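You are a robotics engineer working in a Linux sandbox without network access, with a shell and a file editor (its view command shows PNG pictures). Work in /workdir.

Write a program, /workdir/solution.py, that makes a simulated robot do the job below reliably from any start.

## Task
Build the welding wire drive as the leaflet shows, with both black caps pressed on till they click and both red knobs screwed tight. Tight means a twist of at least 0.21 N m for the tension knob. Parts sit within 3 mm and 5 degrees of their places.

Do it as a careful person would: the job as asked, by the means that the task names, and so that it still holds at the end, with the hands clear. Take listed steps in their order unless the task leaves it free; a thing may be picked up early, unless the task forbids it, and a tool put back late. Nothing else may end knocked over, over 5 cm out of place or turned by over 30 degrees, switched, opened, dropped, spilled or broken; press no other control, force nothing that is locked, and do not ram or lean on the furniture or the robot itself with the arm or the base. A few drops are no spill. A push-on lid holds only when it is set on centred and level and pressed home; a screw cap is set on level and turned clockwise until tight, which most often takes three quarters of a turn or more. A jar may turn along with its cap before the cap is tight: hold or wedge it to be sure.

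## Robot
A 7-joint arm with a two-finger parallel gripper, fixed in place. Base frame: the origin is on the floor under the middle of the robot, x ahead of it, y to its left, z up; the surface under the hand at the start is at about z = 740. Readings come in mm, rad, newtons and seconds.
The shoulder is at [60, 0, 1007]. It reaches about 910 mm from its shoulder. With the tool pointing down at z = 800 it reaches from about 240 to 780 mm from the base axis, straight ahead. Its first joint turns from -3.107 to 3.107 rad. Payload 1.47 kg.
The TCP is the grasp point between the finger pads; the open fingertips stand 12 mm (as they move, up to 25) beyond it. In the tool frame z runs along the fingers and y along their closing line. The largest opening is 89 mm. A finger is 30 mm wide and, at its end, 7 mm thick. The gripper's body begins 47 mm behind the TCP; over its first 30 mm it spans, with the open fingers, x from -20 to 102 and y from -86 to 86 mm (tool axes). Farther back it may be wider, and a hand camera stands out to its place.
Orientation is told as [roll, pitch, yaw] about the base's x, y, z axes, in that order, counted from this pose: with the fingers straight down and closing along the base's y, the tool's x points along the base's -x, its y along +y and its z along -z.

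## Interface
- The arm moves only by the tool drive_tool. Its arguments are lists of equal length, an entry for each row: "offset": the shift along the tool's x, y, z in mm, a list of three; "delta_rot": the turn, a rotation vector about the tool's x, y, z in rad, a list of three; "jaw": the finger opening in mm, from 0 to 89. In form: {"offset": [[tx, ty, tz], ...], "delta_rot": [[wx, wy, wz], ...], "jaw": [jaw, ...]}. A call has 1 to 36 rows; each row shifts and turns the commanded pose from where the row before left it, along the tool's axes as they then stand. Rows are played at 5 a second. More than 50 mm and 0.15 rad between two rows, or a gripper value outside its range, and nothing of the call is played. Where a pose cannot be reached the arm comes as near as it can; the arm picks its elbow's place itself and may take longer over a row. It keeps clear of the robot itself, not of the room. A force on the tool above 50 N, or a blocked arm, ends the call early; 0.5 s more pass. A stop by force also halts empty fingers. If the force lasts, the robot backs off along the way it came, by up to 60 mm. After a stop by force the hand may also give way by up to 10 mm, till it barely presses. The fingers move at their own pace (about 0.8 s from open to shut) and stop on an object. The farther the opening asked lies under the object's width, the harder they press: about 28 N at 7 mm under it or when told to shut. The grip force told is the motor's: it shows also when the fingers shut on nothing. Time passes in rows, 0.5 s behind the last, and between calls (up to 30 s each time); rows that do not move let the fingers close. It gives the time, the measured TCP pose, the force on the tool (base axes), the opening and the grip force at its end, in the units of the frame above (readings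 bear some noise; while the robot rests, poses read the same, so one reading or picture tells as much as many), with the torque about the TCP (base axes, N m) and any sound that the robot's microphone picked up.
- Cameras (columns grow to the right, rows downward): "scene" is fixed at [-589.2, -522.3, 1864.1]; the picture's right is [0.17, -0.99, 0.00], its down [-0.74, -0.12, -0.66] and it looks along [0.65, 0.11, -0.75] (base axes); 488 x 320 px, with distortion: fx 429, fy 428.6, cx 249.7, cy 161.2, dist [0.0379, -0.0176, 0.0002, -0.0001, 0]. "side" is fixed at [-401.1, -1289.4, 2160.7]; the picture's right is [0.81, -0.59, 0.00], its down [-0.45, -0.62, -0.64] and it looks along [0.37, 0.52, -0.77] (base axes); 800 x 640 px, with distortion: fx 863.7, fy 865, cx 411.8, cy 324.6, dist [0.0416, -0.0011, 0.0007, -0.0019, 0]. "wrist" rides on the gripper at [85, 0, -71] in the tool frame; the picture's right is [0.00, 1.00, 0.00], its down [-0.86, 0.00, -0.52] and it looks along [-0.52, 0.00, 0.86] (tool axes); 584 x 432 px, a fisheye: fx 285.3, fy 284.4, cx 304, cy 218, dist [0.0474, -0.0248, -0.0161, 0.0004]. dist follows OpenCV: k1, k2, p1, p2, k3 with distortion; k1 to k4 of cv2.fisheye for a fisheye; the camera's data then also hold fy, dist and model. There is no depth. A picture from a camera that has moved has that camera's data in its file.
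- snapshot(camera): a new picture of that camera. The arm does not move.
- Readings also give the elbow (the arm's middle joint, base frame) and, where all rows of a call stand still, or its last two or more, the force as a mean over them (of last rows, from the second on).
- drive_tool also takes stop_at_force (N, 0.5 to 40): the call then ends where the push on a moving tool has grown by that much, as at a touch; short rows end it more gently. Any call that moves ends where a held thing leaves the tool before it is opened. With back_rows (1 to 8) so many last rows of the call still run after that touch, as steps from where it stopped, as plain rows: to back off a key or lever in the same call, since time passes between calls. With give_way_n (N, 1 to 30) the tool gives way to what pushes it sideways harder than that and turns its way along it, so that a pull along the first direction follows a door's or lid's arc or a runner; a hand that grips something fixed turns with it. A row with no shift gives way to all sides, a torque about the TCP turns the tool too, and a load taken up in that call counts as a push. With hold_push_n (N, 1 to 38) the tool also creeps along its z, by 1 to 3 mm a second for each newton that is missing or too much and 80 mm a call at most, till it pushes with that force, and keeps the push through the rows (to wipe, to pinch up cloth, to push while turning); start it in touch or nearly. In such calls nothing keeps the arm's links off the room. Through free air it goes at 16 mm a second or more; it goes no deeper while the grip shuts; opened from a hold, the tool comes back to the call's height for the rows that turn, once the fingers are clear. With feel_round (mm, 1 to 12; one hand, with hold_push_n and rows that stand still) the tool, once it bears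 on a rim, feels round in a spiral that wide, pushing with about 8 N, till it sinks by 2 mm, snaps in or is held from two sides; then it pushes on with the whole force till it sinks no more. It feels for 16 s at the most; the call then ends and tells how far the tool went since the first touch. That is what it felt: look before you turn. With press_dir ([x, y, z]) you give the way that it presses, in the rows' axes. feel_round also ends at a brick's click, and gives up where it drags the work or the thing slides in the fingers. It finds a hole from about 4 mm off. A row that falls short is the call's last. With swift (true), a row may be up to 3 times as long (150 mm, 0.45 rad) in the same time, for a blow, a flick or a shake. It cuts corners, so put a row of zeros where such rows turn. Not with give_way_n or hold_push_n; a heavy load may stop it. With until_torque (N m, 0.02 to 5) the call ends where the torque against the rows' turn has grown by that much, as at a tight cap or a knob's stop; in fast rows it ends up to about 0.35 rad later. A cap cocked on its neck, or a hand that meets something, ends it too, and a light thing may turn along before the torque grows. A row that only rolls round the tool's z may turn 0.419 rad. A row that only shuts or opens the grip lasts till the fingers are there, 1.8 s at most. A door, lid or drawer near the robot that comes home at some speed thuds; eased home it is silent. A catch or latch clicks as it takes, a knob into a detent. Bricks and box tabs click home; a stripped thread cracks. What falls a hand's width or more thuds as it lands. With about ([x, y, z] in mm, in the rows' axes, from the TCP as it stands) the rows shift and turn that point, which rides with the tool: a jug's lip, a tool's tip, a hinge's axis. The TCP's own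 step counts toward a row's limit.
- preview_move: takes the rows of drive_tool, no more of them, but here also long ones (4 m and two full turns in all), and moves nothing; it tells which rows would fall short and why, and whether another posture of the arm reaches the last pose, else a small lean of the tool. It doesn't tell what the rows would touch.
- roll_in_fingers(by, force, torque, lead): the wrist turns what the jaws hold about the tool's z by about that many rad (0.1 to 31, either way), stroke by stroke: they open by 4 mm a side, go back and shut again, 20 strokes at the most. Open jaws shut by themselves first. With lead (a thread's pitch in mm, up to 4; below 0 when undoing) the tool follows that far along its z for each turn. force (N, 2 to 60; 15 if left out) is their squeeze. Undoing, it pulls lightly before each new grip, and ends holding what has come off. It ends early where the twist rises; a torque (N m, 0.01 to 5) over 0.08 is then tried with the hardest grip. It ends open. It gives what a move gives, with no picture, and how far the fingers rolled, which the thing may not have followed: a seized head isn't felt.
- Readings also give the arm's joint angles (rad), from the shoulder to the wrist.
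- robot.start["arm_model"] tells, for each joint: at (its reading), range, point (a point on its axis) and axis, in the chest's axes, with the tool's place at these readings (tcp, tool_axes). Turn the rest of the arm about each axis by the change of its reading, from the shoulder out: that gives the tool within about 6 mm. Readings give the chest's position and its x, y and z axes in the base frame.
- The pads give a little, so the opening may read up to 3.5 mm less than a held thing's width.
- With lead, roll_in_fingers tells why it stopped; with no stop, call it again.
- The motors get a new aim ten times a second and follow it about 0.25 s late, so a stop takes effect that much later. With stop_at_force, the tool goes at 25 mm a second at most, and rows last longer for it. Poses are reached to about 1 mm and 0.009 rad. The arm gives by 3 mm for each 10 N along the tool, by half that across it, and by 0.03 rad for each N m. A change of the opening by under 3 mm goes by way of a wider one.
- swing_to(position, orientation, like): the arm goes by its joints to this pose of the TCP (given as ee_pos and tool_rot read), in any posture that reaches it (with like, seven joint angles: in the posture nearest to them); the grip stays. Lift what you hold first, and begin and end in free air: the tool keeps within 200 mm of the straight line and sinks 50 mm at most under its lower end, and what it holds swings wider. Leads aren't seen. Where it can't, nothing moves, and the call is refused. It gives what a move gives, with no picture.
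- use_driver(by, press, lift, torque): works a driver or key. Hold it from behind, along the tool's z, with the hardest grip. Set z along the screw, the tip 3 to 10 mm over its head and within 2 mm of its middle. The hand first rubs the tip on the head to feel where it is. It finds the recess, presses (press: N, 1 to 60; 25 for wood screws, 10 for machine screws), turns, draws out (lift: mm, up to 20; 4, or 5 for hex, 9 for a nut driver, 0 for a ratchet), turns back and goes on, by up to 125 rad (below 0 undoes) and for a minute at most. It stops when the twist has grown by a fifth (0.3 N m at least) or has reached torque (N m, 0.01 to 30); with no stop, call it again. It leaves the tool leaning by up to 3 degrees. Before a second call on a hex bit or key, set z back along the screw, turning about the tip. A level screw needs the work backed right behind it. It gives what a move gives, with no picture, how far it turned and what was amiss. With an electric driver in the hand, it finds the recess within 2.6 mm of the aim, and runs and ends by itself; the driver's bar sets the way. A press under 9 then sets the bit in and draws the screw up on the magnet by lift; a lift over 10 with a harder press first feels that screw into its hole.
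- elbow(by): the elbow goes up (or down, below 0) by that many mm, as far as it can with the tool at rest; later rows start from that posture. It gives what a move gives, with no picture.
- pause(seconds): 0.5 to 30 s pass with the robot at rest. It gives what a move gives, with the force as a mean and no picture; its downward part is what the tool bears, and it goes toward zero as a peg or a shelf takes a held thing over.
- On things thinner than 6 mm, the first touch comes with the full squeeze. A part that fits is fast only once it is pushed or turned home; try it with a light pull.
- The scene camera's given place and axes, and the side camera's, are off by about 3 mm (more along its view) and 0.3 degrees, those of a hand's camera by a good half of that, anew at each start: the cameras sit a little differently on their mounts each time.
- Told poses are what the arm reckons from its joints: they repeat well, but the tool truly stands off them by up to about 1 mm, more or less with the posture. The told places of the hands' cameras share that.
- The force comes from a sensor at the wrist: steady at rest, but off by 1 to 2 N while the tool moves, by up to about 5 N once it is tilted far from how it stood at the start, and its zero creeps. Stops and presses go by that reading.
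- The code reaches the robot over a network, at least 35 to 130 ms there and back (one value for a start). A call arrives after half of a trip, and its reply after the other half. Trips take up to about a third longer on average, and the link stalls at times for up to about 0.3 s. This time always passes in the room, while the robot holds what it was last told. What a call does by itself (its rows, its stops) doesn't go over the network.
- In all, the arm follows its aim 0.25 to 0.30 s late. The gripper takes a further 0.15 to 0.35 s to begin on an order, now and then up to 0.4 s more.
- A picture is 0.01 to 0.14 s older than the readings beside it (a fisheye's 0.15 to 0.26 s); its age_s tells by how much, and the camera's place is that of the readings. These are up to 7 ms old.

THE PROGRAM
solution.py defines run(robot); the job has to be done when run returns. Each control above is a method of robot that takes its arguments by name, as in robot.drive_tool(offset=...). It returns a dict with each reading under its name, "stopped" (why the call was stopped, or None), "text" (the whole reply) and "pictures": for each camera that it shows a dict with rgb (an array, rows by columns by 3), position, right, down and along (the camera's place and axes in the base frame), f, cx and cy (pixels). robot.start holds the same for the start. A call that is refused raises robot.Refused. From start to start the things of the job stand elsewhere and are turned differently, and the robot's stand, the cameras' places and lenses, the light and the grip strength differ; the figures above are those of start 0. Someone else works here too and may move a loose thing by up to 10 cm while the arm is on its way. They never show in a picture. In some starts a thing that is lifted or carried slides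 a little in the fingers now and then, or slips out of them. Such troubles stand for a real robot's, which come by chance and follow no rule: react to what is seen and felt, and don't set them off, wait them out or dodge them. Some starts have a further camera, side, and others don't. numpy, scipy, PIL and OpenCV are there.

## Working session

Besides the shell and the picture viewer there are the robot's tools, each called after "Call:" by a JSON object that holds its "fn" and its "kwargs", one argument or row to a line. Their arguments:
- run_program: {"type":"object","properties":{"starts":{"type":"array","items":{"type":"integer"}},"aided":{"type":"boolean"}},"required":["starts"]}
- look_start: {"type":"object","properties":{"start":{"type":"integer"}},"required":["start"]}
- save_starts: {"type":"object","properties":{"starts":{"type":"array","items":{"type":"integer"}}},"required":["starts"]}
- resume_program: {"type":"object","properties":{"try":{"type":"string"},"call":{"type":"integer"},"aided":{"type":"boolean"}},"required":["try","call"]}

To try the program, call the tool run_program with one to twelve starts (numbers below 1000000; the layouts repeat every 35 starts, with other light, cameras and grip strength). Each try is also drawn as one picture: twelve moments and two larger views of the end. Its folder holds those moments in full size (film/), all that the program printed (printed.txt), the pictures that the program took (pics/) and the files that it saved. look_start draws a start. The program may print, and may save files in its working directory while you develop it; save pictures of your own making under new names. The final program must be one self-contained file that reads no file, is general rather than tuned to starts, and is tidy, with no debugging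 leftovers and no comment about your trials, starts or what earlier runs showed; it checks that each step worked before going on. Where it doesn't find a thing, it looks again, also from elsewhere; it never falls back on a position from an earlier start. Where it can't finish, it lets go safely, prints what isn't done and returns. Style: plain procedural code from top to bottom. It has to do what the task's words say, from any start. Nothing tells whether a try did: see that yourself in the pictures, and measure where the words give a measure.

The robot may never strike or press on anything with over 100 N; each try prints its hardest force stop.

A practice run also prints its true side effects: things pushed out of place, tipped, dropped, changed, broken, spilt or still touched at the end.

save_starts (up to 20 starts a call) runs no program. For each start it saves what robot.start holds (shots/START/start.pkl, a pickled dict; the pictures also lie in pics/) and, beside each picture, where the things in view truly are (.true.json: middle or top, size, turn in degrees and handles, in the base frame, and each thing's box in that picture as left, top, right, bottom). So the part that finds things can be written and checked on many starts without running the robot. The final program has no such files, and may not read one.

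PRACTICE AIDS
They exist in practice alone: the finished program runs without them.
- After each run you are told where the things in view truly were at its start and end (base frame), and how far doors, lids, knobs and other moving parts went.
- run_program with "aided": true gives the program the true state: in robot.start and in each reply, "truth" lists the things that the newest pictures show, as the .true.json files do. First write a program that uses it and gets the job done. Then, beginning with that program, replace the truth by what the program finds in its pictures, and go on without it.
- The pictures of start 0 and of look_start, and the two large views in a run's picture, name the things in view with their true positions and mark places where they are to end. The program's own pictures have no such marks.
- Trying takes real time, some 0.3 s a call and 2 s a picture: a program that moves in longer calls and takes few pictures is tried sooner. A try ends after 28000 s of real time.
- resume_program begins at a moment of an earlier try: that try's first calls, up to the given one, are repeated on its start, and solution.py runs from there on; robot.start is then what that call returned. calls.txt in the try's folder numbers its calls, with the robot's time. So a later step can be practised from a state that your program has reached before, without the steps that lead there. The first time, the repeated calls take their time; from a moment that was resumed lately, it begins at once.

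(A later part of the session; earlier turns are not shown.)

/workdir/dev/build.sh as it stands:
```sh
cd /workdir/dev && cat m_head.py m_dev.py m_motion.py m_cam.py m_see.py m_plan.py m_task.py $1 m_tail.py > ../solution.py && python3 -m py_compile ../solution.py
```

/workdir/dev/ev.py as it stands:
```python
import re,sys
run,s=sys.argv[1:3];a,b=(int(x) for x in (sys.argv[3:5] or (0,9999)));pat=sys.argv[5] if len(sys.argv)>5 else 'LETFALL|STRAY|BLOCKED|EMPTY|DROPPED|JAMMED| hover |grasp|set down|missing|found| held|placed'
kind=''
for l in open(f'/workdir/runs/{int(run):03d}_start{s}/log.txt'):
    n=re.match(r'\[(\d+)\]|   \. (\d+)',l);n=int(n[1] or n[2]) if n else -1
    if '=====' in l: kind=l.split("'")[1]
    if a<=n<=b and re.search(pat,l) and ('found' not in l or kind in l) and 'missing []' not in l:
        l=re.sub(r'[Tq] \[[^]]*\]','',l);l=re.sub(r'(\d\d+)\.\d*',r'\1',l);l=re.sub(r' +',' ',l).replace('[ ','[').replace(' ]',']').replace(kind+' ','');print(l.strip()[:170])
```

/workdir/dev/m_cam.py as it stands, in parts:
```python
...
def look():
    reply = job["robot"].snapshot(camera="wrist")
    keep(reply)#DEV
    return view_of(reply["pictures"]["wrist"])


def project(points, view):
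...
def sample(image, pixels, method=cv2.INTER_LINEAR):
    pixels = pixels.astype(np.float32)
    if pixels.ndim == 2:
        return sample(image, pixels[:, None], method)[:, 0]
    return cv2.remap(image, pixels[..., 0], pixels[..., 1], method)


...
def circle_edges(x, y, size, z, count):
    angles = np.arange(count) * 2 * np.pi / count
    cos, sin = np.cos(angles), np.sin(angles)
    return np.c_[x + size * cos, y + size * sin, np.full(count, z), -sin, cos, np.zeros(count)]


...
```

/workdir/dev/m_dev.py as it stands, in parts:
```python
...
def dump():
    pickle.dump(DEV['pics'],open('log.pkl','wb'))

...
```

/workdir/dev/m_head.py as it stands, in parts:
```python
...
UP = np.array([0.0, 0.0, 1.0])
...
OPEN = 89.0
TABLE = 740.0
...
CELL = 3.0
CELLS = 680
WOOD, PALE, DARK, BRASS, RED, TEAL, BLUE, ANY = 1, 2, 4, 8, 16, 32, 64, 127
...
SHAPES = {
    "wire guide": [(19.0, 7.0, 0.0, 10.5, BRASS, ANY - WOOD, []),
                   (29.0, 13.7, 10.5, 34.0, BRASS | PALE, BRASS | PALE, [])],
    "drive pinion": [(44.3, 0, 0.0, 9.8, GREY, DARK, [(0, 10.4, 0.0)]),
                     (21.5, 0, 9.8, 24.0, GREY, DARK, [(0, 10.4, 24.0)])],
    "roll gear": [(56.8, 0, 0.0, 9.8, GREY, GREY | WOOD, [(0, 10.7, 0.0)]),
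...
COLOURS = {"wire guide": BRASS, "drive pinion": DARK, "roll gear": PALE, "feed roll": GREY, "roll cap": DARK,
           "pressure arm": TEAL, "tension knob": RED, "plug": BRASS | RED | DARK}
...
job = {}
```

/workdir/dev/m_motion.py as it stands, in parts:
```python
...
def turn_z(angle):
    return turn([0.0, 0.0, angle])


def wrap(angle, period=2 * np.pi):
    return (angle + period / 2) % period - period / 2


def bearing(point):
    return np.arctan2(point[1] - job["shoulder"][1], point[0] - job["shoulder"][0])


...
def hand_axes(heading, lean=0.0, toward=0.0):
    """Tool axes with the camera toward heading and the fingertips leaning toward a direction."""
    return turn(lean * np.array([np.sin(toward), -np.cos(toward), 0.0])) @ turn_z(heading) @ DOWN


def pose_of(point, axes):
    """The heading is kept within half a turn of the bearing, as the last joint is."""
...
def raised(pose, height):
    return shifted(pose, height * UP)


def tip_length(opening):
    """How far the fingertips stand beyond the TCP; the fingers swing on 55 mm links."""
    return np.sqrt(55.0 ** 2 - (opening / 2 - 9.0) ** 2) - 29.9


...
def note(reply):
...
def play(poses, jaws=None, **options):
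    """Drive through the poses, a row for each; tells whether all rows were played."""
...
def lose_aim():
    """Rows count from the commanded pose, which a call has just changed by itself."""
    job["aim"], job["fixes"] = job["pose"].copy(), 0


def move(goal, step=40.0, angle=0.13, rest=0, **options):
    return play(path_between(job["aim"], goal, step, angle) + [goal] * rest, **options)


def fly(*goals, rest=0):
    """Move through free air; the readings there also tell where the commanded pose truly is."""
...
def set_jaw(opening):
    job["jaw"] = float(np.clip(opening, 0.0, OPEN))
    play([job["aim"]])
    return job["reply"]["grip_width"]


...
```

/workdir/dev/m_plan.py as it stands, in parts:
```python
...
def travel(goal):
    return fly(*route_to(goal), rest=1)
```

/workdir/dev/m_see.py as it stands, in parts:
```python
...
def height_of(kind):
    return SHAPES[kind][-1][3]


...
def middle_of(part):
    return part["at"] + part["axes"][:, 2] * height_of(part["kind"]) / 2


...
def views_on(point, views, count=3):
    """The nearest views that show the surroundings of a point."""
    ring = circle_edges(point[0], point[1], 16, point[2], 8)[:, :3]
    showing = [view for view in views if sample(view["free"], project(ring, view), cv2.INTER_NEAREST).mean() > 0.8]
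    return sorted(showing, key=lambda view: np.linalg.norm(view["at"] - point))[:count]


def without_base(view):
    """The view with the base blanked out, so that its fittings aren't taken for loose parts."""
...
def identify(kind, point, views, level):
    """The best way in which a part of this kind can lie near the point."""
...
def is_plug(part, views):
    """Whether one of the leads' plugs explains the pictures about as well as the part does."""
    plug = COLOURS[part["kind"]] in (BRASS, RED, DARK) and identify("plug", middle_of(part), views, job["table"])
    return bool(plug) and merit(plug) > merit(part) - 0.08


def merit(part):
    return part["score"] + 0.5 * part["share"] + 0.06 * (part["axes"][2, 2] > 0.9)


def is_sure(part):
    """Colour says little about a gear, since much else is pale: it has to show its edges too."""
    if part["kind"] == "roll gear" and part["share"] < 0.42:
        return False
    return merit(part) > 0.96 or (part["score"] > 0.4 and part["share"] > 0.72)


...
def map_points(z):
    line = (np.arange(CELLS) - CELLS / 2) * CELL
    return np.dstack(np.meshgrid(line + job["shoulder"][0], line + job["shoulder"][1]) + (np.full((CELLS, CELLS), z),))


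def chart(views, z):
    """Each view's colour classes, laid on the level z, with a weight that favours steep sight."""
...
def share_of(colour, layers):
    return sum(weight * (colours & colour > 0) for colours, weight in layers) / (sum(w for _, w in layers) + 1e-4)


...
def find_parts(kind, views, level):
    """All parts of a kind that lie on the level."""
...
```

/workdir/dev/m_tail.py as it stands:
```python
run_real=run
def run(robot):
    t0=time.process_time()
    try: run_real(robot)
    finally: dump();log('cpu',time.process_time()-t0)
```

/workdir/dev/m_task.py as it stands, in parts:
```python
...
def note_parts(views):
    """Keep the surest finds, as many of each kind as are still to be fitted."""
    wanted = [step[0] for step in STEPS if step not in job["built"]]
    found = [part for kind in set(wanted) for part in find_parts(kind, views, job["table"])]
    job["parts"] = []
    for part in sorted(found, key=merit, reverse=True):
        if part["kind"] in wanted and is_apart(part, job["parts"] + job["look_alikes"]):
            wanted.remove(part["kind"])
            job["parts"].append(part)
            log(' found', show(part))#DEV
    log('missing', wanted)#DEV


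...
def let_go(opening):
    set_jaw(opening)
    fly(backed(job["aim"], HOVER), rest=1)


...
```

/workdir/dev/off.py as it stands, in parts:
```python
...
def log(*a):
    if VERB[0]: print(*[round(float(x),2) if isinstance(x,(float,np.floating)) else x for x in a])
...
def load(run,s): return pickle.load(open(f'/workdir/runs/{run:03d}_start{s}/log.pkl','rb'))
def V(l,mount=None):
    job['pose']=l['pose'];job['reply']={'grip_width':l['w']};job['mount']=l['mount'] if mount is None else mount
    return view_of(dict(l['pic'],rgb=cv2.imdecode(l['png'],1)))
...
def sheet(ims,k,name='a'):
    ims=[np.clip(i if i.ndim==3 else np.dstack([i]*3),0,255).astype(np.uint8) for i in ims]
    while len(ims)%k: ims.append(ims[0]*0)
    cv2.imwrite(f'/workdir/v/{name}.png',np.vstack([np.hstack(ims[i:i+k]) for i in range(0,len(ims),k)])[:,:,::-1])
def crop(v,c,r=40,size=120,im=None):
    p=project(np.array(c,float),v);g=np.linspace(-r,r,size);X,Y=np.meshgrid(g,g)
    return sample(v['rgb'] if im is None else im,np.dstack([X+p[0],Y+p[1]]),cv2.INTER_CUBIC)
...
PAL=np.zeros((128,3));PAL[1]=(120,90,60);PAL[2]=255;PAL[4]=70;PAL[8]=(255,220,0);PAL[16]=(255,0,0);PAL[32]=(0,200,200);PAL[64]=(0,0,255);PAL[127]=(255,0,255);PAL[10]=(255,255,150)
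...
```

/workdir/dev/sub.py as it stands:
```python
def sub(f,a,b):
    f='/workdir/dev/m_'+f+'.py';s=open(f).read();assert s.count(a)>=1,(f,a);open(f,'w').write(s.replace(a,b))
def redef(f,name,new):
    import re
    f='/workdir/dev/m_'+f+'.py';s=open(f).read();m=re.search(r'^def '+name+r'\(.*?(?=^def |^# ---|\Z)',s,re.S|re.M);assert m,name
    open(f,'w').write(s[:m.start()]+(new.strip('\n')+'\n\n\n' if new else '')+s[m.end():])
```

```bash
cd /workdir && cat > dev/t20.py <<'E'
exec(open('/workdir/dev/off.py').read())
ims=[]
for s in (34,30,56):
    L=load(15,s)
    sw=[l for l in L if l['tag']=='sweep' and l['n']<=31]
    last=[l for l in L if l['n']>31][0]
    job['base']=last['base'];job['table']=last['table']
    views=[without_base(V(l,last['mount'])) for l in sw]
    T=[t for l in sw for t in (l['truth'] or []) if t['name']=='drive pinion'][0]
    c=np.array(T['centre']);print(s,c,(c-job['base'][:3])@turn_z(job['base'][3]))
    vs=views_on(c,views)
    p=identify('drive pinion',c,vs,job['table'])
    print(len(vs),p and (middle_of(p),p['axes'][2],p['score'],p['share'],merit(p),is_sure(p),is_plug(p,vs)))
    kind='drive pinion';z=job['table']+.7*24;layers=chart(views,z);size=44.3/CELL
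    disc = cv2.getStructuringElement(cv2.MORPH_ELLIPSE, (35, 35))
    tabletop = cv2.morphologyEx((share_of(WOOD, layers) > 0.4).astype(np.uint8), cv2.MORPH_CLOSE, disc)
    ij=np.round((c[:2]-job['shoulder'][:2])/CELL+CELLS/2).astype(int)
    print('tabletop',tabletop[ij[1]-7:ij[1]+8,ij[0]-7:ij[0]+8].mean())
    for v in (vs+vs+vs)[:3]:
        ims+= [crop(v,c,50,160),crop(v,c,50,160,PAL[v['colours']].astype(np.float32))]
sheet(ims,6)
E
python3 dev/t20.py
```

```text
34 [ 279. -216.  752.] [ -16.31 -135.09  -24.03]
3 (array([ 279.77, -215.  ,  752.05]), array([ 0., -0.,  1.]), np.float64(0.829553171261714), np.float64(0.6633941093969145), np.float64(1.2212502259601714), np.True_, np.False_)
tabletop 1.0
30 [677. 264. 752.] [-294.03   92.18  -23.7 ]
3 (array([676.54, 264.08, 751.84]), array([-0., -0.,  1.]), np.float64(0.7681954788971646), np.float64(0.7837078651685393), np.float64(1.2200494114814342), np.True_, np.False_)
tabletop 1.0
56 [245. 680. 752.] [-123.27 -247.03  -24.37]
3 (array([244.64, 681.48, 752.03]), array([-0.,  0.,  1.]), np.float64(0.7551173991571343), np.float64(0.6642857142857143), np.float64(1.1472602562999914), np.True_, np.False_)
tabletop 1.0
```

View /workdir/v/a.png

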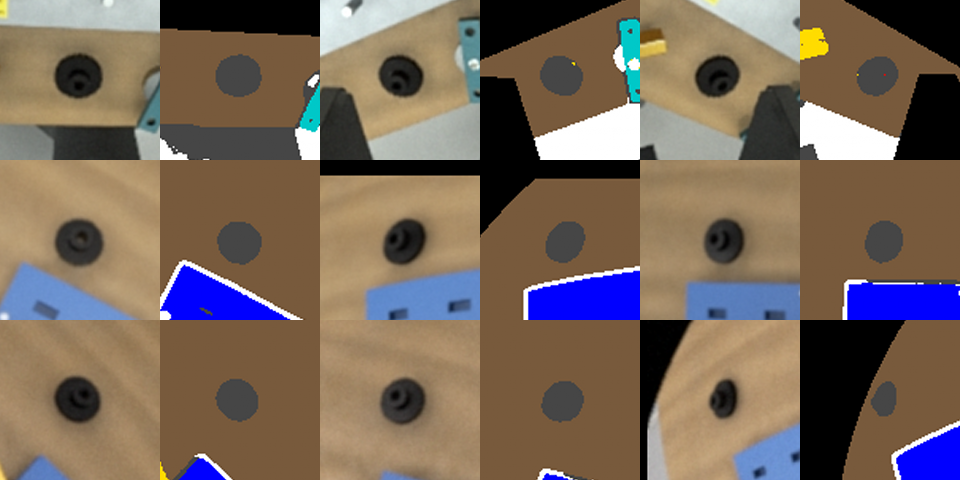

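```bash
cd /workdir && cat > dev/t21.py <<'E'
exec(open('/workdir/dev/off.py').read())
for s in (34,30,56):
    L=load(15,s)
    sw=[l for l in L if l['tag']=='sweep' and l['n']<=31]
    last=[l for l in L if l['n']>31][0]
    job['base']=last['base'];job['table']=last['table']
    views=[without_base(V(l,last['mount'])) for l in sw]
    T=[t for l in sw for t in (l['truth'] or []) if t['name']=='drive pinion'][0]
    c=np.array(T['centre']);print(s,c)
    kind='drive pinion';level=job['table']
    z = level + 0.7 * height_of(kind)
    layers = chart(views, z)
    size = min(max(shape[0] for shape in SHAPES[kind]), 50) / CELL
    disc = cv2.getStructuringElement(cv2.MORPH_ELLIPSE, (35, 35))
    tabletop = cv2.morphologyEx((share_of(WOOD, layers) > 0.4).astype(np.uint8), cv2.MORPH_CLOSE, disc)
    share = share_of(COLOURS[kind], layers) * tabletop
    blob = cv2.GaussianBlur(share, (0, 0), 0.38 * size) - cv2.GaussianBlur(share, (0, 0), 0.8 * size)
    peaks = (blob == cv2.dilate(blob, np.ones((9, 9)))) & (blob > 0.04)
    spots = map_points(z)[peaks][np.argsort(-blob[peaks])]
    for i,spot in enumerate(spots):
        if np.linalg.norm(spot-c)<30:
            vs=views_on(spot,views);p=identify(kind,spot,vs,level)
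            plug=identify("plug", middle_of(p), vs, level)
            print(i,spot,middle_of(p),p['axes'][2],merit(p),is_sure(p),'plug',plug and (plug['score'],plug['share'],merit(plug)))
    for k in SHAPES:
        if k!='plug':
            for p in find_parts(k,views,level):
                if np.linalg.norm(middle_of(p)-c)<30: print('  ',k,middle_of(p),p['axes'][2],round(p['score'],2),round(p['share'],2),merit(p))
E
python3 dev/t21.py
```

```text
34 [ 279. -216.  752.]
0 [ 282.   -219.    756.83] [ 279.77 -215.    752.05] [ 0. -0.  1.] 1.2212502259601714 True plug (np.float64(0.5377069282648682), np.float64(0.4681647940074906), np.float64(0.7717893252686135))
   drive pinion [ 279.77 -215.    752.05] [ 0. -0.  1.] 0.83 0.66 1.2212502259601714
   feed roll [ 280.45 -216.52  746.68] [0. 0. 1.] 0.89 0.63 1.264693536297065
30 [677. 264. 752.]
0 [672.  261.  756.5] [676.33 263.48 751.23] [-0. -0.  1.] 1.189486400477863 True plug (np.float64(0.5520640788662969), np.float64(0.4664179104477612), np.float64(0.7852730340901776))
   drive pinion [676.33 263.48 751.23] [-0. -0.  1.] 0.77 0.72 1.189486400477863
   feed roll [675.56 262.07 746.69] [-0. -0.  1.] 0.9 0.62 1.2713861346328597
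56 [245. 680. 752.]
0 [246.   675.   757.17] [244.64 681.48 752.03] [-0.  0.  1.] 1.1472602562999914 True plug (np.float64(0.5462665237584852), np.float64(0.4189723320158103), np.float64(0.7557526897663903))
   drive pinion [244.64 681.48 752.03] [-0.  0.  1.] 0.76 0.66 1.1472602562999914
   feed roll [245.38 678.82 747.14] [-0.  0.  1.] 0.86 0.59 1.2164351322791802
```

```bash
cd /workdir; cat dev/t2.py | head -40; ls runs | tr '\n' ' '; cat > dev/t22.py <<'E'
exec(open('/workdir/dev/off.py').read())
ims=[];R={'feed roll':[],'drive pinion':[],'roll cap':[],'roll gear':[]}
for d in sorted(glob.glob('/workdir/runs/01[1-5]_*')):
    L=pickle.load(open(d+'/log.pkl','rb'))
    sw=[l for l in L if l['tag']=='sweep' and l['n']<=40]
    if not sw: continue
    last=[l for l in L if l['n']>sw[-1]['n']+9][0]
    job['base']=last['base'];job['table']=last['table']
    views=[]
    for l in sw:
        v=V(l,last['mount']);v['wood']=job['wood'][2];views.append(v)
    T={(t['name'],tuple(t['centre'])):t for l in sw for t in (l['truth'] or []) if t['name'] in R}
    seen=0
    for t in T.values():
        c=np.array(t['centre'],float);vs=views_on(c,views)
        if not vs: continue
        z,r={'feed roll':(14,15.5),'drive pinion':(14,15.5),'roll cap':(16,8),'roll gear':(10,19)}[t['name']]
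        ring=circle_edges(c[0],c[1],r,740+z,24)[:,:3]
        li=[np.log(np.median(sample(v['rgb'],project(ring,v))[:,1])+6)-v['wood'] for v in vs]
        R[t['name']]+=li
        if t['name']=='feed roll' and not seen: seen=1;ims.append(crop(vs[0],c,28,80))
for k,v in R.items(): print(k,len(v),np.percentile(v,[0,1,10,50,90,99,100]))
sheet(ims,12)
E
python3 dev/t22.py
```

```text
exec(open('/workdir/dev/off.py').read());exec(open('/workdir/dev/m_task.py').read())
for name,S,mount,base,table,T in pickle.load(open('/tmp/surveys.pkl','rb'))[int(sys.argv[1])::2]:
    job.update(base=base,built=[],table=table);vs=[without_base(V(l,mount)) for l in S];good=[];bad=[];t0=time.process_time()
    for k in GRIP_HEIGHTS:
        for p in find_parts(k,vs,job['table']):
            if merit(p)<.8: continue
            c=middle_of(p);d=min(np.linalg.norm(c-t['centre']) for t in T if t['name']==k);d2=min(np.linalg.norm(c-t['centre']) for t in T if t['name'] in SHAPES)
            r=identify('plug',c,views_on(c,vs),table);r=round(merit(p)-merit(r),2) if r else 1
            if d<6: good.append((round(merit(p),2),k[-5:],r))
            elif d2>18: bad.append((round(merit(p),2),k[-5:],r,round(p['share'],2)))
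    print(name[9:],len(good),*min(good),'guide',min(g[0] for g in good if g[1]=='guide'),'margin',*min((g[2],g[1]) for g in good),'| bad',*max([b for b in bad if b[2]>0]+[(0,)]),'| plug',*max([b for b in bad if b[2]<=0]+[(0,)]),round(time.process_time()-t0))
003_start4 004_start4 005_start4 006_start4 008_start4 009_start4 010_start11 010_start13 010_start16 010_start18 010_start21 010_start24 010_start33 010_start9 011_start11 011_start16 011_start24 011_start33 012_start0 012_start13 012_start18 012_start22 012_start23 012_start26 012_start29 012_start3 012_start31 012_start51 013_start1 013_start10 013_start2 013_start3 013_start5 013_start6 013_start7 013_start8 014_start12 014_start14 014_start15 014_start17 014_start19 014_start20 014_start25 014_start27 015_start28 015_start30 015_start32 015_start34 015_start38 015_start44 015_start46 015_start56 015_start59 015_start68 feed roll 235 [-0.04  0.02  0.2   0.45  0.63  0.67  0.79]
drive pinion 118 [-1.68 -1.6  -1.48 -1.08 -0.36  0.05  0.07]
roll cap 237 [-1.06 -0.92 -0.8  -0.61 -0.34 -0.24 -0.21]
roll gear 238 [0.35 0.36 0.41 0.48 0.55 0.6  0.62]
```

View /workdir/v/a.png

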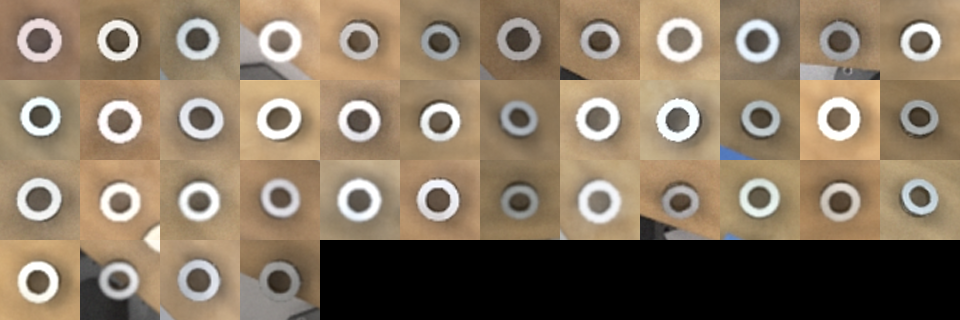

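```bash
cd /workdir && cat > dev/t23.py <<'E'
exec(open('/workdir/dev/off.py').read())
K=['feed roll','drive pinion','roll cap','roll gear'];out=[]
for d in sorted(glob.glob('/workdir/runs/01[1-5]_*'))[int(sys.argv[1])::2]:
    L=pickle.load(open(d+'/log.pkl','rb'))
    sw=[l for l in L if l['tag']=='sweep' and l['n']<=40]
    last=[l for l in L if l['n']>sw[-1]['n']+9][0]
    job['base']=last['base'];job['table']=last['table']
    views=[without_base(V(l,last['mount'])) for l in sw]
    T={(t['name'],tuple(t['centre'])):t for l in sw for t in (l['truth'] or []) if t['name'] in K}
    for t in T.values():
        c=np.array(t['centre'],float);vs=views_on(c,views)
        if not vs: continue
        ps={k:identify(k,c+[1.5,-1,0],vs,job['table']) for k in K}
        out.append((d[-11:],t['name'],{k:merit(p) if p else 0 for k,p in ps.items()}))
pickle.dump(out,open(f'/tmp/conf{sys.argv[1]}.pkl','wb'))
E
python3 dev/t23.py 0 & python3 dev/t23.py 1; wait
cat > dev/t24.py <<'E'
import pickle,numpy as np
np.set_printoptions(precision=2,suppress=True)
o=pickle.load(open('/tmp/conf0.pkl','rb'))+pickle.load(open('/tmp/conf1.pkl','rb'))
K=['feed roll','drive pinion','roll cap','roll gear']
for a in K:
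    print(a,'own',np.percentile([m[a] for _,t,m in o if t==a],[0,10,50,100]))
    for b in K:
        if a!=b: print('    as',b,np.percentile([m[b] for _,t,m in o if t==a],[50,90,100]),'margin',np.percentile([m[a]-m[b] for _,t,m in o if t==a],[0,5,10,50]))
E
python3 dev/t24.py
```

```text
feed roll own [0.92 1.29 1.41 1.51]
    as drive pinion [0.8  0.95 1.02] margin [0.1  0.34 0.43 0.6 ]
    as roll cap [0.78 0.94 1.05] margin [0.09 0.33 0.41 0.62]
    as roll gear [0.9  0.94 0.98] margin [0.03 0.31 0.39 0.51]
drive pinion own [1.12 1.16 1.28 1.37]
    as feed roll [1.22 1.27 1.29] margin [-0.07 -0.06 -0.05  0.07]
    as roll cap [0.81 0.86 0.88] margin [0.24 0.28 0.34 0.49]
    as roll gear [0. 0. 1.] margin [0.36 0.4  1.13 1.27]
roll cap own [1.03 1.09 1.23 1.35]
    as feed roll [0.77 0.82 0.89] margin [0.19 0.26 0.3  0.46]
    as drive pinion [0.63 0.66 0.71] margin [0.35 0.47 0.48 0.6 ]
    as roll gear [0.   0.   0.78] margin [0.35 1.05 1.08 1.23]
roll gear own [1.28 1.36 1.43 1.48]
    as feed roll [0.63 0.69 0.7 ] margin [0.61 0.67 0.72 0.79]
    as drive pinion [0.   0.53 0.66] margin [0.76 0.89 0.92 1.42]
    as roll cap [0.63 0.73 0.87] margin [0.61 0.66 0.68 0.8 ]
```

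```bash
cd /workdir && cat > /tmp/e.py <<'E'
exec(open('dev/sub.py').read())
sub('task','''    """Keep the surest finds, as many of each kind as are still to be fitted."""''','''    """Keep the surest finds, as many of each kind as are still to be fitted.

    The pinion is favoured, since its outline would also pass for a feed roll's.
    """''')
sub('task','for part in sorted(found, key=merit, reverse=True):','for part in sorted(found, key=lambda part: merit(part) + 0.2 * (part["kind"] == "drive pinion"), reverse=True):')
E
python3 /tmp/e.py; python3 dev/ev.py 15 30 130 138 '.' | cut -c1-200; echo; python3 dev/ev.py 15 56 121 129 '.' | cut -c1-200; echo;  python3 dev/ev.py 15 34 240 245 'hover|grasp|found'; python3 dev/ev.py 15 34 246 275 'found'; echo; python3 dev/ev.py 15 32 58 64 '.'; grep -n "^   \. 6[12] " runs/015_start32/log.txt | cut -c1-260
```

```text
[130] base [0.64 0.01 -0.07 0.] 0.91
[130] placed [0. -0.09 -0.79] 1.09 [545 24 791] up [0. 0. 1.] sc 0.41 sh 0.73 TRUE [0.8 0. 1.2] tilt 0
[130] ===== ('feed roll', (45, -20, 10)) 0
[130] grasp [507 242 766 0.5 0. 0.] 0.0 53 True
[130] route 1 44
. 131 273 fly<travel<hover_over [507, 242, 807] F [-0.1, -0.1, -0.5] w 53 0.0
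[131] err [0.06 0.08 -0.79 1.49 -0.96 1.76] 2
[132] hover [508 242 746] up [-0. -0. 1.] sc 0.98 sh 0.98 TRUE [0.1 0.5 0.3] tilt 0
. 133 274 fly<pick_up<build_step [509, 242, 802] F [-0.3, 0.2, -0.1] w 53 0.0
[133] err [0.56 0.12 -0.11 2.19 -0.95 1.76] 3
. 134 277 pick_up<build_step [508, 243, 766] F [0.1, 0.0, -0.6] w 53 0.1
. 135 278 set_jaw<pick_up<build_step [508, 243, 766] F [-0.1, -0.3, -0.4] w 39 27
. 136 280 pick_up<build_step [508, 242, 804] F [0.2, 0.0, 0.0] w 27 0.0 stopped in row 2: the held thing left the tool; the commanded pose is now the measured one
[136] EMPTY
. 137 282 set_jaw<let_go<pick_up [508, 242, 804] F [0.0, -0.2, -0.4] w 53 0.0
. 138 283 fly<let_go<pick_up [508, 242, 846] F [0.0, -0.3, -0.4] w 53 0.0
[138] err [-0.17 0.56 0.5 0. 0. 0.] 1
[138] ===== ('feed roll', (45, -20, 10)) 1
[138] route 1 88

[121] base [0.29 -0.34 0.11 -0.] 0.84
[121] placed [-0.26 0.24 1.71] 1.18 [304 405 791] up [-0. 0. 1.] sc 0.73 sh 0.52 TRUE [-0.4 -1. -3.4] tilt 0
[121] ===== ('feed roll', (-45, -20, 10)) 0
[121] grasp [111 569 766 1.74 0. 0.] 0.16 53 True
[121] route 1 43
. 122 254 fly<travel<hover_over [111, 570, 808] F [0.0, 0.5, -0.1] w 54 0.0
[122] err [-0.22 0.52 0.04 -4.19 -2.46 -3.46] 2
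[123] hover [111 569 747] up [0. -0. 1.] sc 0.97 sh 0.95 TRUE [0.6 -0.3 -0.3] tilt 0
. 124 255 fly<pick_up<build_step [112, 569, 803] F [-0.4, 0.6, -0.5] w 54 0.0
[124] err [0.88 -0.18 -0.05 3.9 1.09 5.27] 3
. 125 257 pick_up<build_step [111, 569, 767] F [-0.3, 0.5, -0.5] w 54 0.1
. 126 259 set_jaw<pick_up<build_step [111, 569, 767] F [-0.2, 0.6, -0.3] w 40 27
. 127 261 pick_up<build_step [111, 569, 810] F [-0.3, 0.4, -0.5] w 32 2.4
[127] EMPTY
. 128 262 set_jaw<let_go<pick_up [112, 569, 809] F [-0.2, 0.5, -0.6] w 54 0.0
. 129 263 fly<let_go<pick_up [111, 569, 851] F [-0.3, 0.6, -0.7] w 54 0.0
[129] err [-0.02 0.12 0.65 4.89 0.53 -2.95] 4
[129] ===== ('feed roll', (-45, -20, 10)) 1
[129] route 1 108

[241] grasp [280 -216 766 -1.04 0. 0.] 0.13 53 True
. 242 536 fly<travel<hover_over [280, -215, 808] F [1.0, -0.7, 0.8] w 53 0.0
[243] hover None
[264] found [398 -43 746] up [-0. 0. 1.] sc 0.61 sh 0.95 TRUE [0. 0.4 0.9] tilt 0

. 58 124 lower_onto<fit_on [486, 346, 820] F [-0.1, -0.5, -0.2] w 29 28 stopped in row 2: touch
[58] over seat [0.1 0.87 9.19]
. 59 142 lower_onto<fit_on<build_step [485, 346, 812] F [4.6, -2.4, 2.3] w 29 27 the tool went since the first touch: [-1.4, 1.0, 0.3]
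[59] FEL
. 60 143 set_jaw<let_go<fit_on [485, 346, 812] F [0.1, -0.2, 0.1] w 38 0.2
. 61 144 fly<let_go<fit_on [481, 349, 852] F [0.0, -0.1, 0.1] w 38 0.1
. 62 145 fly<let_go<fit_on [480, 350, 852] F [0.1, -0.2, 0.2] w 38 0.0
[62] err [-3.96 2.79 -2.19 -11 1.56 14] 1
[63] base [0.13 -0.12 -0.24 -0.] 0.92
[63] placed [-0.34 -0.11 0.15] 0.87 [483 341 782] up [-0. 0. 1.] sc 0.91 sh 0.76 TRUE [0.4 0.8 1.2] tilt 0
[63] ===== ('drive pinion', (0.0, -42, 0.0)) 0
[63] grasp [130 375 776 1.39 0. 0.] 0.0 35 True
[63] route 1 40
. 64 149 fly<travel<hover_over [130, 375, 818] F [0.2, -0.1, 0.3] w 35 0.2
[64] err [0.15 0.29 -0.59 -2.01 -5.66 -3.] 2
120:   . 61 144.9 fly<let_go<fit_on [481.0, 349.9, 852.7] F [0.0, -0.1, 0.1] T [0.01, 0.0, 0.0] w 38.5 0.1 q [0.4, 0.4, 0.3, 1.9, -0.2, 0.9, -0.1]
121:   . 62 145.8 fly<let_go<fit_on [480.9, 350.0, 852.3] F [0.1, -0.2, 0.2] T [0.03, 0.01, 0.01] w 38.5 0.0 q [0.4, 0.4, 0.3, 1.9, -0.2, 0.9, -0.1]
```

```bash
cd /workdir && cat dev/m_plan.py
```

```text
# ---------------------------------------------------------------- keeping clear of things

def prisms_of(part):
    return [(part["at"], part["axes"], shape[:4]) for shape in SHAPES[part["kind"]]]


def seated(step, lift=0.0):
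    return part_at(step[0], on_base(step[1]) + lift * UP, turn_z(job["base"][3]))


def obstacles(loose=True):
    if job["base"] is None:
        return []
    prisms = [(on_base([x, y, 0]), turn_z(job["base"][3]), shape) for x, y, *shape in BASE_PRISMS]
    for part in job["parts"] * loose + [seated(step) for step in job["built"]]:
        prisms += prisms_of(part)
    return prisms + job["bystanders"]


def hand_points(pose, opening):
    """Points that fill the fingers, the gripper, its camera and the wrist."""
    half, tip = opening / 2, tip_length(opening)
    local = [box_points((-20, 40), (-62, 62), (-77, -47), (5, 9, 2)), box_points((-38, 50), (-62, 62), (-150, -80), (5, 7, 4)),
             box_points((50, 104), (-24, 24), (-100, -56), (5, 4, 3))]
    local += [circle_edges(0, 0, 50, z, 12)[:, :3] for z in (-170, -210, -250, -290)]
    for side in (-1, 1):
        local.append(box_points((-15, 15), (side * half, side * (half + 8)), (tip - 36, tip), (7, 2, 6)))
        local.append(box_points((-20, 20), (side * half, side * (half + 26)), (tip - 52, tip - 39), (7, 5, 2)))
        local.append(box_points((-20, 20), (side * (half + 30), side * (half + 42)), (-77, tip - 56), (4, 2, 3)))
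    wrist = wrist_of(pose) + 58 * np.vstack([np.eye(3), -np.eye(3)])
    return np.vstack([np.vstack(local) @ axes_of(pose).T + pose[:3], wrist])


def clearance(points, prisms):
    gaps = [prism_distance((points - at) @ axes, *shape).min() for at, axes, shape in prisms]
    return min(gaps + [8 * (points[:, 2].min() - job["table"] - 0.5)])


def in_hand(part, pose):
    return part_at(part["kind"], (part["at"] - pose[:3]) @ axes_of(pose), axes_of(pose).T @ part["axes"])


def in_room(held, pose):
    return part_at(held["kind"], pose[:3] + axes_of(pose) @ held["at"], axes_of(pose) @ held["axes"])


def trouble(pose, opening, prisms):
    """A cost for working at this pose: 0 with ample room and reach, over 100 where it can't be done."""
    poses = [pose, backed(pose, HOVER)]
    reach = min(reach_left(each) for each in poses)
    if reach < 2 or abs(pose[3] - bearing(pose)) > 2.8:
        return 1000.0
    room = min(clearance(hand_points(each, opening), prisms) for each in poses)
    return 1.5 * max(15 - reach, 0) + 0.1 * max(15 - room, 0) + 4 * max(4.5 - room, 0) + 100 * (room < 0)


def cheapest(options, extra, enough=1000):
    """The option whose own "cost" plus its extra cost is least; the extra is worked out only as needed."""
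    best = {"cost": np.inf, "pose": job["pose"]}
    for count, option in enumerate(sorted(options, key=lambda each: each["cost"])):
        if option["cost"] >= best["cost"] - 0.05 or (count > enough and best["cost"] < 45):
            break
        best = min(best, dict(option, cost=option["cost"] + extra(option)), key=lambda each: each["cost"])
    return best


def closings_of(part):
    """Where the fingers can close on the part: (which prism, its centre, the direction, the width)."""
    x_axis, y_axis, z_axis = part["axes"].T
    level = np.cross(z_axis, UP) if abs(z_axis[2]) < 0.999 else turn_z(bearing(part["at"]))[:, 1]
    for index, (length, width, bottom, top, *_) in enumerate(SHAPES[part["kind"]]):
        ways = [(y_axis, width), (x_axis, length + 1)] if width else [
            (turn(z_axis * i * np.pi / 12) @ level / np.linalg.norm(level), length) for i in range(12)]
        for across, size in ways + [(z_axis, top - bottom)]:
            yield index, part["at"] + z_axis * (bottom + top) / 2, across, size
    yield -1, middle_of(part), z_axis, height_of(part["kind"])


def righting_of(held):
    """The hand's axes, heading along x, in which the held part is best set down, and a cost for that way.

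    A part that is let go nearly upright falls flat by itself; one that can't be turned so far in one go
    is set on its side first.
    """
    kind, (x, y, z) = held["kind"], held["axes"][:, 2]
    length, width = SHAPES[kind][0][:2]
    leeway = 0.72 * np.arctan2(width or length, height_of(kind))
    needed = wrap(np.arctan2(x, -z) - 0.3, np.pi if kind == "feed roll" else 2 * np.pi) + 0.3
    leans = needed + np.array([0, 1, -1, 2, -2]) * np.pi / 2
    short = np.abs(leans - np.clip(leans, LEANS[0], LEANS[-1]))
    costs = np.array([0, 18, 18, 50, 50]) + 12 * short + 100 * (short > [leeway, 0.15, 0.15, 0.8, 0.8])
    if abs(y) > 0.7:
        axes = hand_axes(0.0)
        return turn([0.55 * np.sign((axes @ held["axes"])[1, 2]), 0.0, 0.0]) @ axes, 30.0
    return hand_axes(0.0, np.clip(leans[costs.argmin()], LEANS[0], LEANS[-1])), min(costs.min(), 60.0)


def grasps_of(part, aside):
    """Ways to take the part. A "direct" one serves for fitting it; after any other it is set down anew.

    The fingers may come at the part twisted or rolled, since closing draws it into line with them.
    """
    kind, upright = part["kind"], part["axes"][2, 2] > 0.99
    floor, top = np.sort(corners_of(part)[:, 2])[[0, -1]]
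    for (index, centre, across, width), side, lean in itertools.product(closings_of(part), (-1, 1), LEANS):
        if abs(across[2]) > 0.72 or width > 70:
            continue
        usual = upright and index == len(SHAPES[kind]) - 1
        heading, roll = np.arctan2(across[1], across[0]) + side * np.pi / 2, np.arcsin(across[2])
        aligned = turn(-side * roll * turn_z(heading)[:, 0]) @ hand_axes(heading, lean, heading)
        righting, extra = righting_of(part_at(kind, centre, aligned.T @ part["axes"]))
        twists = (0.0, -0.4, 0.4, -0.8, 0.8)[:5 if width < 25 else 3] if usual and not is_round(kind) else (0.0,)
        hands = [(hand_axes(heading + twist, lean, heading + twist), abs(twist) + abs(roll)) for twist in twists]
        for axes, askew in hands + [(aligned, 0.0)] * int(abs(roll) > 0.1):
            direct = usual and not lean and askew < 0.15 and axes is not aligned and width > 15
            lowest = max(floor + 3, centre[2] - 14)
            if usual and (direct or kind != "wire guide"):
                lowest = part["at"][2] + GRIP_HEIGHTS[kind]
            shifts = (aside,) if direct else (0.0, -10.0, 10.0) if "stray" in part or not upright else (0.0,)
            for tips, shift in itertools.product(np.arange(lowest, max(top - 5, lowest + 1), 5.0)[:4], shifts):
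                pad = np.r_[centre[:2], tips + 10 * np.cos(lean) + 15 * abs(np.sin(lean))]
                grip = np.array([shift, 0.0, tip_length(width) - 10])
                pose = pose_of(pad - axes @ grip, axes)
                held = part_at(kind, (part["at"] - pad) @ aligned + grip, aligned.T @ part["axes"])
                cost = 0.5 * abs(pose[3] - bearing(pose)) + 0.8 * (tips - lowest) + 10 * abs(roll) + 20 * askew
                cost += 0 if direct else 12 + extra + 5 * abs(lean) + 0.4 * abs(shift) + 6 * (upright and not usual)
                for spare in (14, 8):
                    yield {"pose": pose, "width": width, "opening": min(width + spare + 45 * askew, OPEN), "held": held,
                           "direct": direct, "righting": righting, "cost": cost + 2 * (spare < 14)}


def best_grasp(part, aside=0.0, near=None):
    """The easiest grasp; one like the grasp "near" is preferred, and those that have failed are avoided."""
    prisms, grasps = obstacles(), list(grasps_of(part, aside))
    for grasp in grasps:
        grasp["cost"] += 0 if near is None else min(20 * np.linalg.norm(grasp["pose"][3:] - near[3:]), 4)
        grasp["cost"] += 25 * sum(np.linalg.norm((grasp["pose"] - pose) * [1, 1, 1, 40, 40, 40]) < 9 for pose in job["failed"])

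    def extra(grasp):
        down = pose_of(grasp["pose"][:3], grasp["righting"])
        hand, held = hand_points(down, grasp["width"] + 3), in_room(grasp["held"], down)
        if min(prism_distance((hand - at) @ axes, *shape).min() for at, axes, shape in prisms_of(held)) < 0:
            return 1000.0
        fall = max(corners_of(held)[:, 2].min() + 1.5 - hand[:, 2].min(), 0) * (not grasp["direct"])
        return 3 * fall + trouble(grasp["pose"], grasp["opening"], prisms)

    return cheapest(grasps, extra)


def settled(part):
    """The part as it is likely to lie on the table once it is let go."""
    ways = [axes for ways in ways_to_rest(part["kind"]) for axes in ways if axes[2, 2] > 0.99 or part["axes"][2, 2] < 0.6]
    axes = max(ways, key=lambda way: np.sum(way * part["axes"] * [0.3, 0.3, 1 + 30 * is_round(part["kind"])]))
    return resting(part["kind"], middle_of(part), axes, job["table"])


def best_set_down(grasp):
    """A free spot of the table, and the hand's pose there, from which the held part is easily taken again."""
    points, prisms, held = map_points(job["table"]), obstacles(), grasp["held"]
    distance = np.linalg.norm(points[..., :2] - job["shoulder"][:2], axis=2)
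    room = CELL * cv2.distanceTransform(job["bare"].astype(np.uint8), cv2.DIST_L2, 5)
    value = np.minimum(room, 70) - 0.03 * np.linalg.norm(points - job["pose"][:3], axis=2)
    value[(distance < 360) | (distance > 680)] = -1000
    options = []
    for _ in range(12):
        cell = np.unravel_index(value.argmax(), value.shape)
        for spin in np.arange(-5, 6) * np.pi / 6:
            heading = bearing(points[cell]) + spin
            axes = turn_z(heading) @ grasp["righting"]
            part = resting(held["kind"], points[cell], axes @ held["axes"], job["table"])
            pose = pose_of(part["at"] - axes @ held["at"], axes)
            fall = max(job["table"] + 1.5 - hand_points(pose, grasp["width"])[:, 2].min(), 0)
            options.append({"part": part, "pose": raised(pose, fall),
                            "cost": 0.2 * (70 - value[cell]) + abs(spin - job["pose"][3] + bearing(job["pose"]))})
        value[np.linalg.norm(points - points[cell], axis=2) < 50] = -1000

    def extra(option):
        cost = trouble(option["pose"], grasp["opening"], prisms)
        cost += 5 * max(15 - clearance(corners_of(option["part"]) + 3 * UP, prisms), 0)
        return cost if cost > 100 else cost + best_grasp(settled(option["part"]))["cost"]

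    return cheapest(options, extra, 22)


def seat_heading(step):
    """The heading in which the hand has most room at the part's place."""
    kind, at = step[0], on_base(step[1])
    width = SHAPES[kind][-1][1 if kind == "pressure arm" else 0]
    if is_round(kind):
        headings = bearing(at) + np.arange(-10, 11) * np.pi / 12
    else:
        headings = job["base"][3] + np.pi / 2 * (kind == "wire guide") + np.array([0, np.pi])
    grip = at + UP * (GRIP_HEIGHTS[kind] + tip_length(width)) + finger_shift(kind)
    poses, prisms = [pose_of(grip, hand_axes(heading)) for heading in headings], obstacles()
    options = [{"pose": pose, "cost": 0.5 * abs(pose[3] - bearing(pose))} for pose in poses]
    return cheapest(options, lambda option: trouble(raised(option["pose"], 2), width + 8, prisms))["pose"][3]


def finger_shift(kind):
    """Guides are held off their middle, so that the fingers pass the pins beside the slots."""
    return turn_z(job["base"][3]) @ [0.0, -5.0 * (kind == "wire guide"), 0.0]


def lifted(pose, z, farthest=2000.0):
    """The pose raised to at least z, and drawn in as far as the arm's reach asks."""
    pose = np.r_[polar(bearing(pose), min(radius(pose), farthest), max(pose[2], z)), pose[3:]]
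    while reach_left(pose) < 8 and radius(wrist_of(pose)) > 400:
        pose[:3] = polar(bearing(pose), radius(pose) - 2, pose[2])
    return pose


def route_to(goal):
    """Up, round the robot and down; nearer to the robot or higher where something tall is in the way."""
    start, prisms, routes = job["aim"], obstacles(), []
    for height, farthest in [(150, far) for far in (2000, 680, 620, 560, 480)] + [(220, 420), (330, 420)]:
        z = job["table"] + height
        ends = [lifted(pose, z, farthest + 150 * np.hypot(*pose[4:])) for pose in (start, goal)]
        ends = [np.r_[bearing(end), radius(end), end[2:]] for end in ends]
        count = 2 + int(np.abs((ends[1] - ends[0]) * [1, 0, 0, 0, 1, 1]).max() / 0.3)
        arc = [lifted(np.r_[polar(*place[:3]), place[3:]], z) for place in np.linspace(*ends, count)]
        route = [lifted(start, job["table"] + 150)] + arc + [lifted(goal, job["table"] + 150)]
        room = min(clearance(hand_points(pose, job["jaw"] + 12), prisms)
                   for a, b in zip(route, route[1:]) for pose in path_between(a, b, 40, 0.25))
        routes.append((room, route + [goal]))
        if room > 20:
            break
    log('route', len(routes), room)#DEV
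    return max(routes, key=lambda entry: round(entry[0]))[1]


def hugging(route, held):
    """The route kept just over the loose parts and over the base, so that a part that slips doesn't fall far."""
    prisms, poses = obstacles(loose=False), []
    for pose in [pose for a, b in zip(route[:1] + route, route[:-1]) for pose in path_between(a, b, 30)]:
        points = np.vstack([hand_points(pose, job["jaw"] + 12), corners_of(in_room(held, pose))])
        height = points[:, 2].min() - job["table"]
        free = clearance(points + (42 - height) * UP, prisms) > 24
        poses.append(lifted(raised(pose, 42 - height if free else max(104 - height, 0)), job["table"]))
    return poses + route[-1:]


def travel(goal):
    return fly(*route_to(goal), rest=1)
```

```bash
cd /workdir; tail -2 runs/015_start30/calls.txt | cut -c1-150; tail -2 runs/015_start32/calls.txt | cut -c1-150; ls runs/015_start30; python3 - <<'E'
import pickle,glob
for d in sorted(glob.glob('/workdir/runs/01[245]_*')):
    L=pickle.load(open(d+'/log.pkl','rb'));seq=[]
    for l in L:
        z=sorted((t['centre'][0],t['centre'][2]) for t in l['truth'] or [] if t['name']=='roll cap' and 805<t['centre'][2]<815)
        z=[int(b) for a,b in z]
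        if z and (not seq or seq[-1][1]!=z): seq.append((l['n'],z))
    print(d[-11:],seq[-3:],end=' | ')
E
cat > dev/x_check.py <<'E'

def run(robot):
    job.update(robot=robot, shoulder=np.array(robot.start["chest position"]) + [60.0, 0.0, 0.0], table=TABLE, jaw=OPEN,
               mount=np.zeros(7), wood=[0.19, -0.29, 4.9], base=None)
    note(robot.start); lose_aim()
    T = robot.snapshot(camera="scene")["truth"] + robot.snapshot(camera="wrist")["truth"]
    T = list({(t["name"], tuple(t["centre"])): t for t in T}.values())
    caps = [np.array(t["centre"], float) for t in T if t["name"] == "roll cap"]
    knobs = [np.array(t["centre"], float) for t in T if t["name"] == "tension knob"]
    d = caps[1] - caps[0]
    h = bearing(caps[0]) + wrap(np.arctan2(d[1], d[0]) + np.pi / 2 - bearing(caps[0]), np.pi)
    for c in caps:
        job["jaw"] = 38
        p = pose_of(c + UP * (tip_length(26) - 4), hand_axes(h))
        travel(raised(p, 40)); fly(raised(p, 30)); move(p, rest=1, stop_at_force=6); set_jaw(14)
        play([job["aim"]] * 3); z0, f0 = job["pose"][2], job["force"].copy()
        for i in range(5):
            move(raised(job["aim"], 0.6), rest=3)
            if abs(job["force"][2] - f0[2]) > 3: break
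        print("cap", c, "rose %.1f" % (job["pose"][2] - z0), "steps", i + 1, "pull", (job["force"] - f0).round(1), job["reply"]["text"].partition("heard:")[2][:20])
        let_go(38)
    for c in knobs:
        job["jaw"] = 40
        p = pose_of(c + UP * (tip_length(29) - 2), hand_axes(bearing(c)))
        travel(raised(p, 40)); fly(raised(p, 30)); move(p, rest=1, stop_at_force=6); set_jaw(0)
        play([job["aim"]] * 3); h0, t0 = job["pose"][3], job["reply"]["ft_torque"][2]; out = []
        for i in range(12):
            play([job["aim"] + [0, 0, 0, -0.01, 0, 0]] * 3)
            out.append((round(float(job["pose"][3] - h0), 3), round(job["reply"]["ft_torque"][2] - t0, 2)))
            if abs(out[-1][1]) > 0.26: break
        print("knob", c, out)
        let_go(40)
    look()
E
sh dev/build.sh x_check.py
```

```text
264 816.4 s drive_tool
265 816.4 s snapshot
235 744.2 s drive_tool
236 744.2 s snapshot
calls.txt
film
film.png
log.pkl
log.txt
pics
printed.txt
solution.py
/012_start0 [(141, [810]), (155, [810, 811])] | 012_start13 [(155, [810]), (173, [810, 810])] | 012_start18 [(159, [810]), (174, [810, 810])] | 012_start22 [(138, [810]), (153, [810, 810])] | 012_start23 [(143, [810]), (161, [810, 810])] | 012_start26 [(136, [810]), (154, [810, 811])] | 012_start29 [(145, [810]), (174, [810, 810])] | /012_start3 [] | 012_start31 [(167, [810]), (182, [810, 810])] | 012_start51 [(183, [810]), (201, [810, 810])] | 014_start12 [(240, [810]), (287, [810, 810])] | 014_start14 [(364, [810]), (421, [810, 810])] | 014_start15 [(325, [810]), (352, [810, 810])] | 014_start17 [] | 014_start19 [(297, [810]), (313, [810, 810])] | 014_start20 [(375, [810]), (394, [810, 810])] | 014_start25 [(267, [810]), (413, [810, 810])] | 014_start27 [(320, [810]), (335, [810, 810])] | 015_start28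 [(151, [810]), (166, [810, 810])] | 015_start30 [(187, [811]), (201, [810, 811])] | 015_start32 [(155, [810]), (174, [811, 810])] | 015_start34 [(294, [810]), (312, [810, 810])] | 015_start38 [(159, [810]), (185, [810, 810])] | 015_start44 [(141, [810]), (156, [810, 810])] | 015_start46 [(203, [810]), (222, [810, 810])] | 015_start56 [(227, [810]), (246, [810, 810])] | 015_start59 [(152, [810]), (166, [810, 810])] | 015_start68 [(159, [810]), (174, [810, 810])] | 
```

Call:
{"fn": "resume_program", "kwargs": {
  "try": "015_start30",
  "call": 264,
  "aided": true
}}

```text
start 30: the program ran to its end; ended at 891 s after 59 calls; force stops 0; side effects: none; picture: runs/016_start30/film.png
truly, at the start (base frame, mm): wire drive base middle [588.0, -37.0, 783.0], turned -94.0 degrees; drive pinion middle [677.0, 264.0, 752.0], turned -102.0 degrees; wire guide middle [533.0, 155.0, 757.0], turned 111.0 degrees; roll gear middle [402.0, 165.0, 752.0], turned 32.0 degrees; feed roll middle [387.0, 326.0, 747.0], turned 33.0 degrees; pressure arm middle [434.0, -245.0, 752.0], turned -179.0 degrees; wire guide middle [398.0, 14.0, 757.0], turned 53.0 degrees; roll gear middle [489.0, 406.0, 752.0], turned 79.0 degrees; feed roll middle [509.0, 243.0, 747.0], turned 16.0 degrees; pressure arm middle [427.0, -388.0, 752.0], turned -94.0 degrees; roll cap middle [438.0, -154.0, 748.0], turned 169.0 degrees; tension knob middle [503.0, -309.0, 752.0], turned 179.0 degrees; roll cap middle [635.0, -368.0, 748.0], turned 12.0 degrees; tension knob middle [569.0, -287.0, 752.0], turned 174.0 degrees; green plug middle [426.0, -583.0, 749.0], turned 0.0 degrees; red plug middle [498.0, -583.0, 749.0], turned 0.0 degrees
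truly, at the end (base frame, mm): wire drive base middle [588.0, -37.0, 783.0], turned -94.0 degrees; drive pinion middle [521.0, -19.0, 788.0], turned -129.0 degrees; wire guide middle [570.0, 78.0, 784.0], turned 85.0 degrees; roll gear middle [546.0, 24.0, 788.0], turned 11.0 degrees; feed roll middle [546.0, 24.0, 793.0], turned -42.0 degrees; pressure arm middle [580.0, -69.0, 800.0], turned 86.0 degrees; wire guide middle [562.0, -22.0, 784.0], turned 86.0 degrees; roll gear middle [539.0, -65.0, 788.0], turned 28.0 degrees; feed roll middle [539.0, -65.0, 793.0], turned -7.0 degrees; pressure arm middle [587.0, 21.0, 800.0], turned 86.0 degrees; roll cap middle [546.0, 24.0, 811.0], turned 179.0 degrees; tension knob middle [589.0, 53.0, 824.0], turned -165.0 degrees; roll cap middle [539.0, -66.0, 810.0], turned 37.0 degrees; tension knob middle [577.0, -101.0, 824.0], turned 164.0 degrees; leaflet middle [864.0, 26.0, 873.0], turned -103.0 degrees
cap [546.  24. 811.] rose 0.1 steps 2 pull [ 0.5  0.4 -3.3] 
cap [539. -66. 810.] rose 0.0 steps 2 pull [ 1.  -0.9 -3.1] 
knob [589.  53. 824.] [(-0.007, -0.09), (-0.016, -0.1), (-0.026, 0.01), (-0.032, 0.15), (-0.04, -0.04), (-0.053, 0.14), (-0.06, 0.23), (-0.072, 0.26), (-0.082, 0.26), (-0.094, 0.22), (-0.098, -0.05), (-0.108, 0.12)]
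knob [ 577. -101.  824.] [(-0.004, -0.01), (-0.014, 0.19), (-0.022, 0.07), (-0.034, 0.17), (-0.046, 0.21), (-0.056, 0.06), (-0.061, 0.14), (-0.074, 0.04), (-0.084, 0.07), (-0.091, 0.15), (-0.105, -0.02), (-0.108, 0.17)]
```

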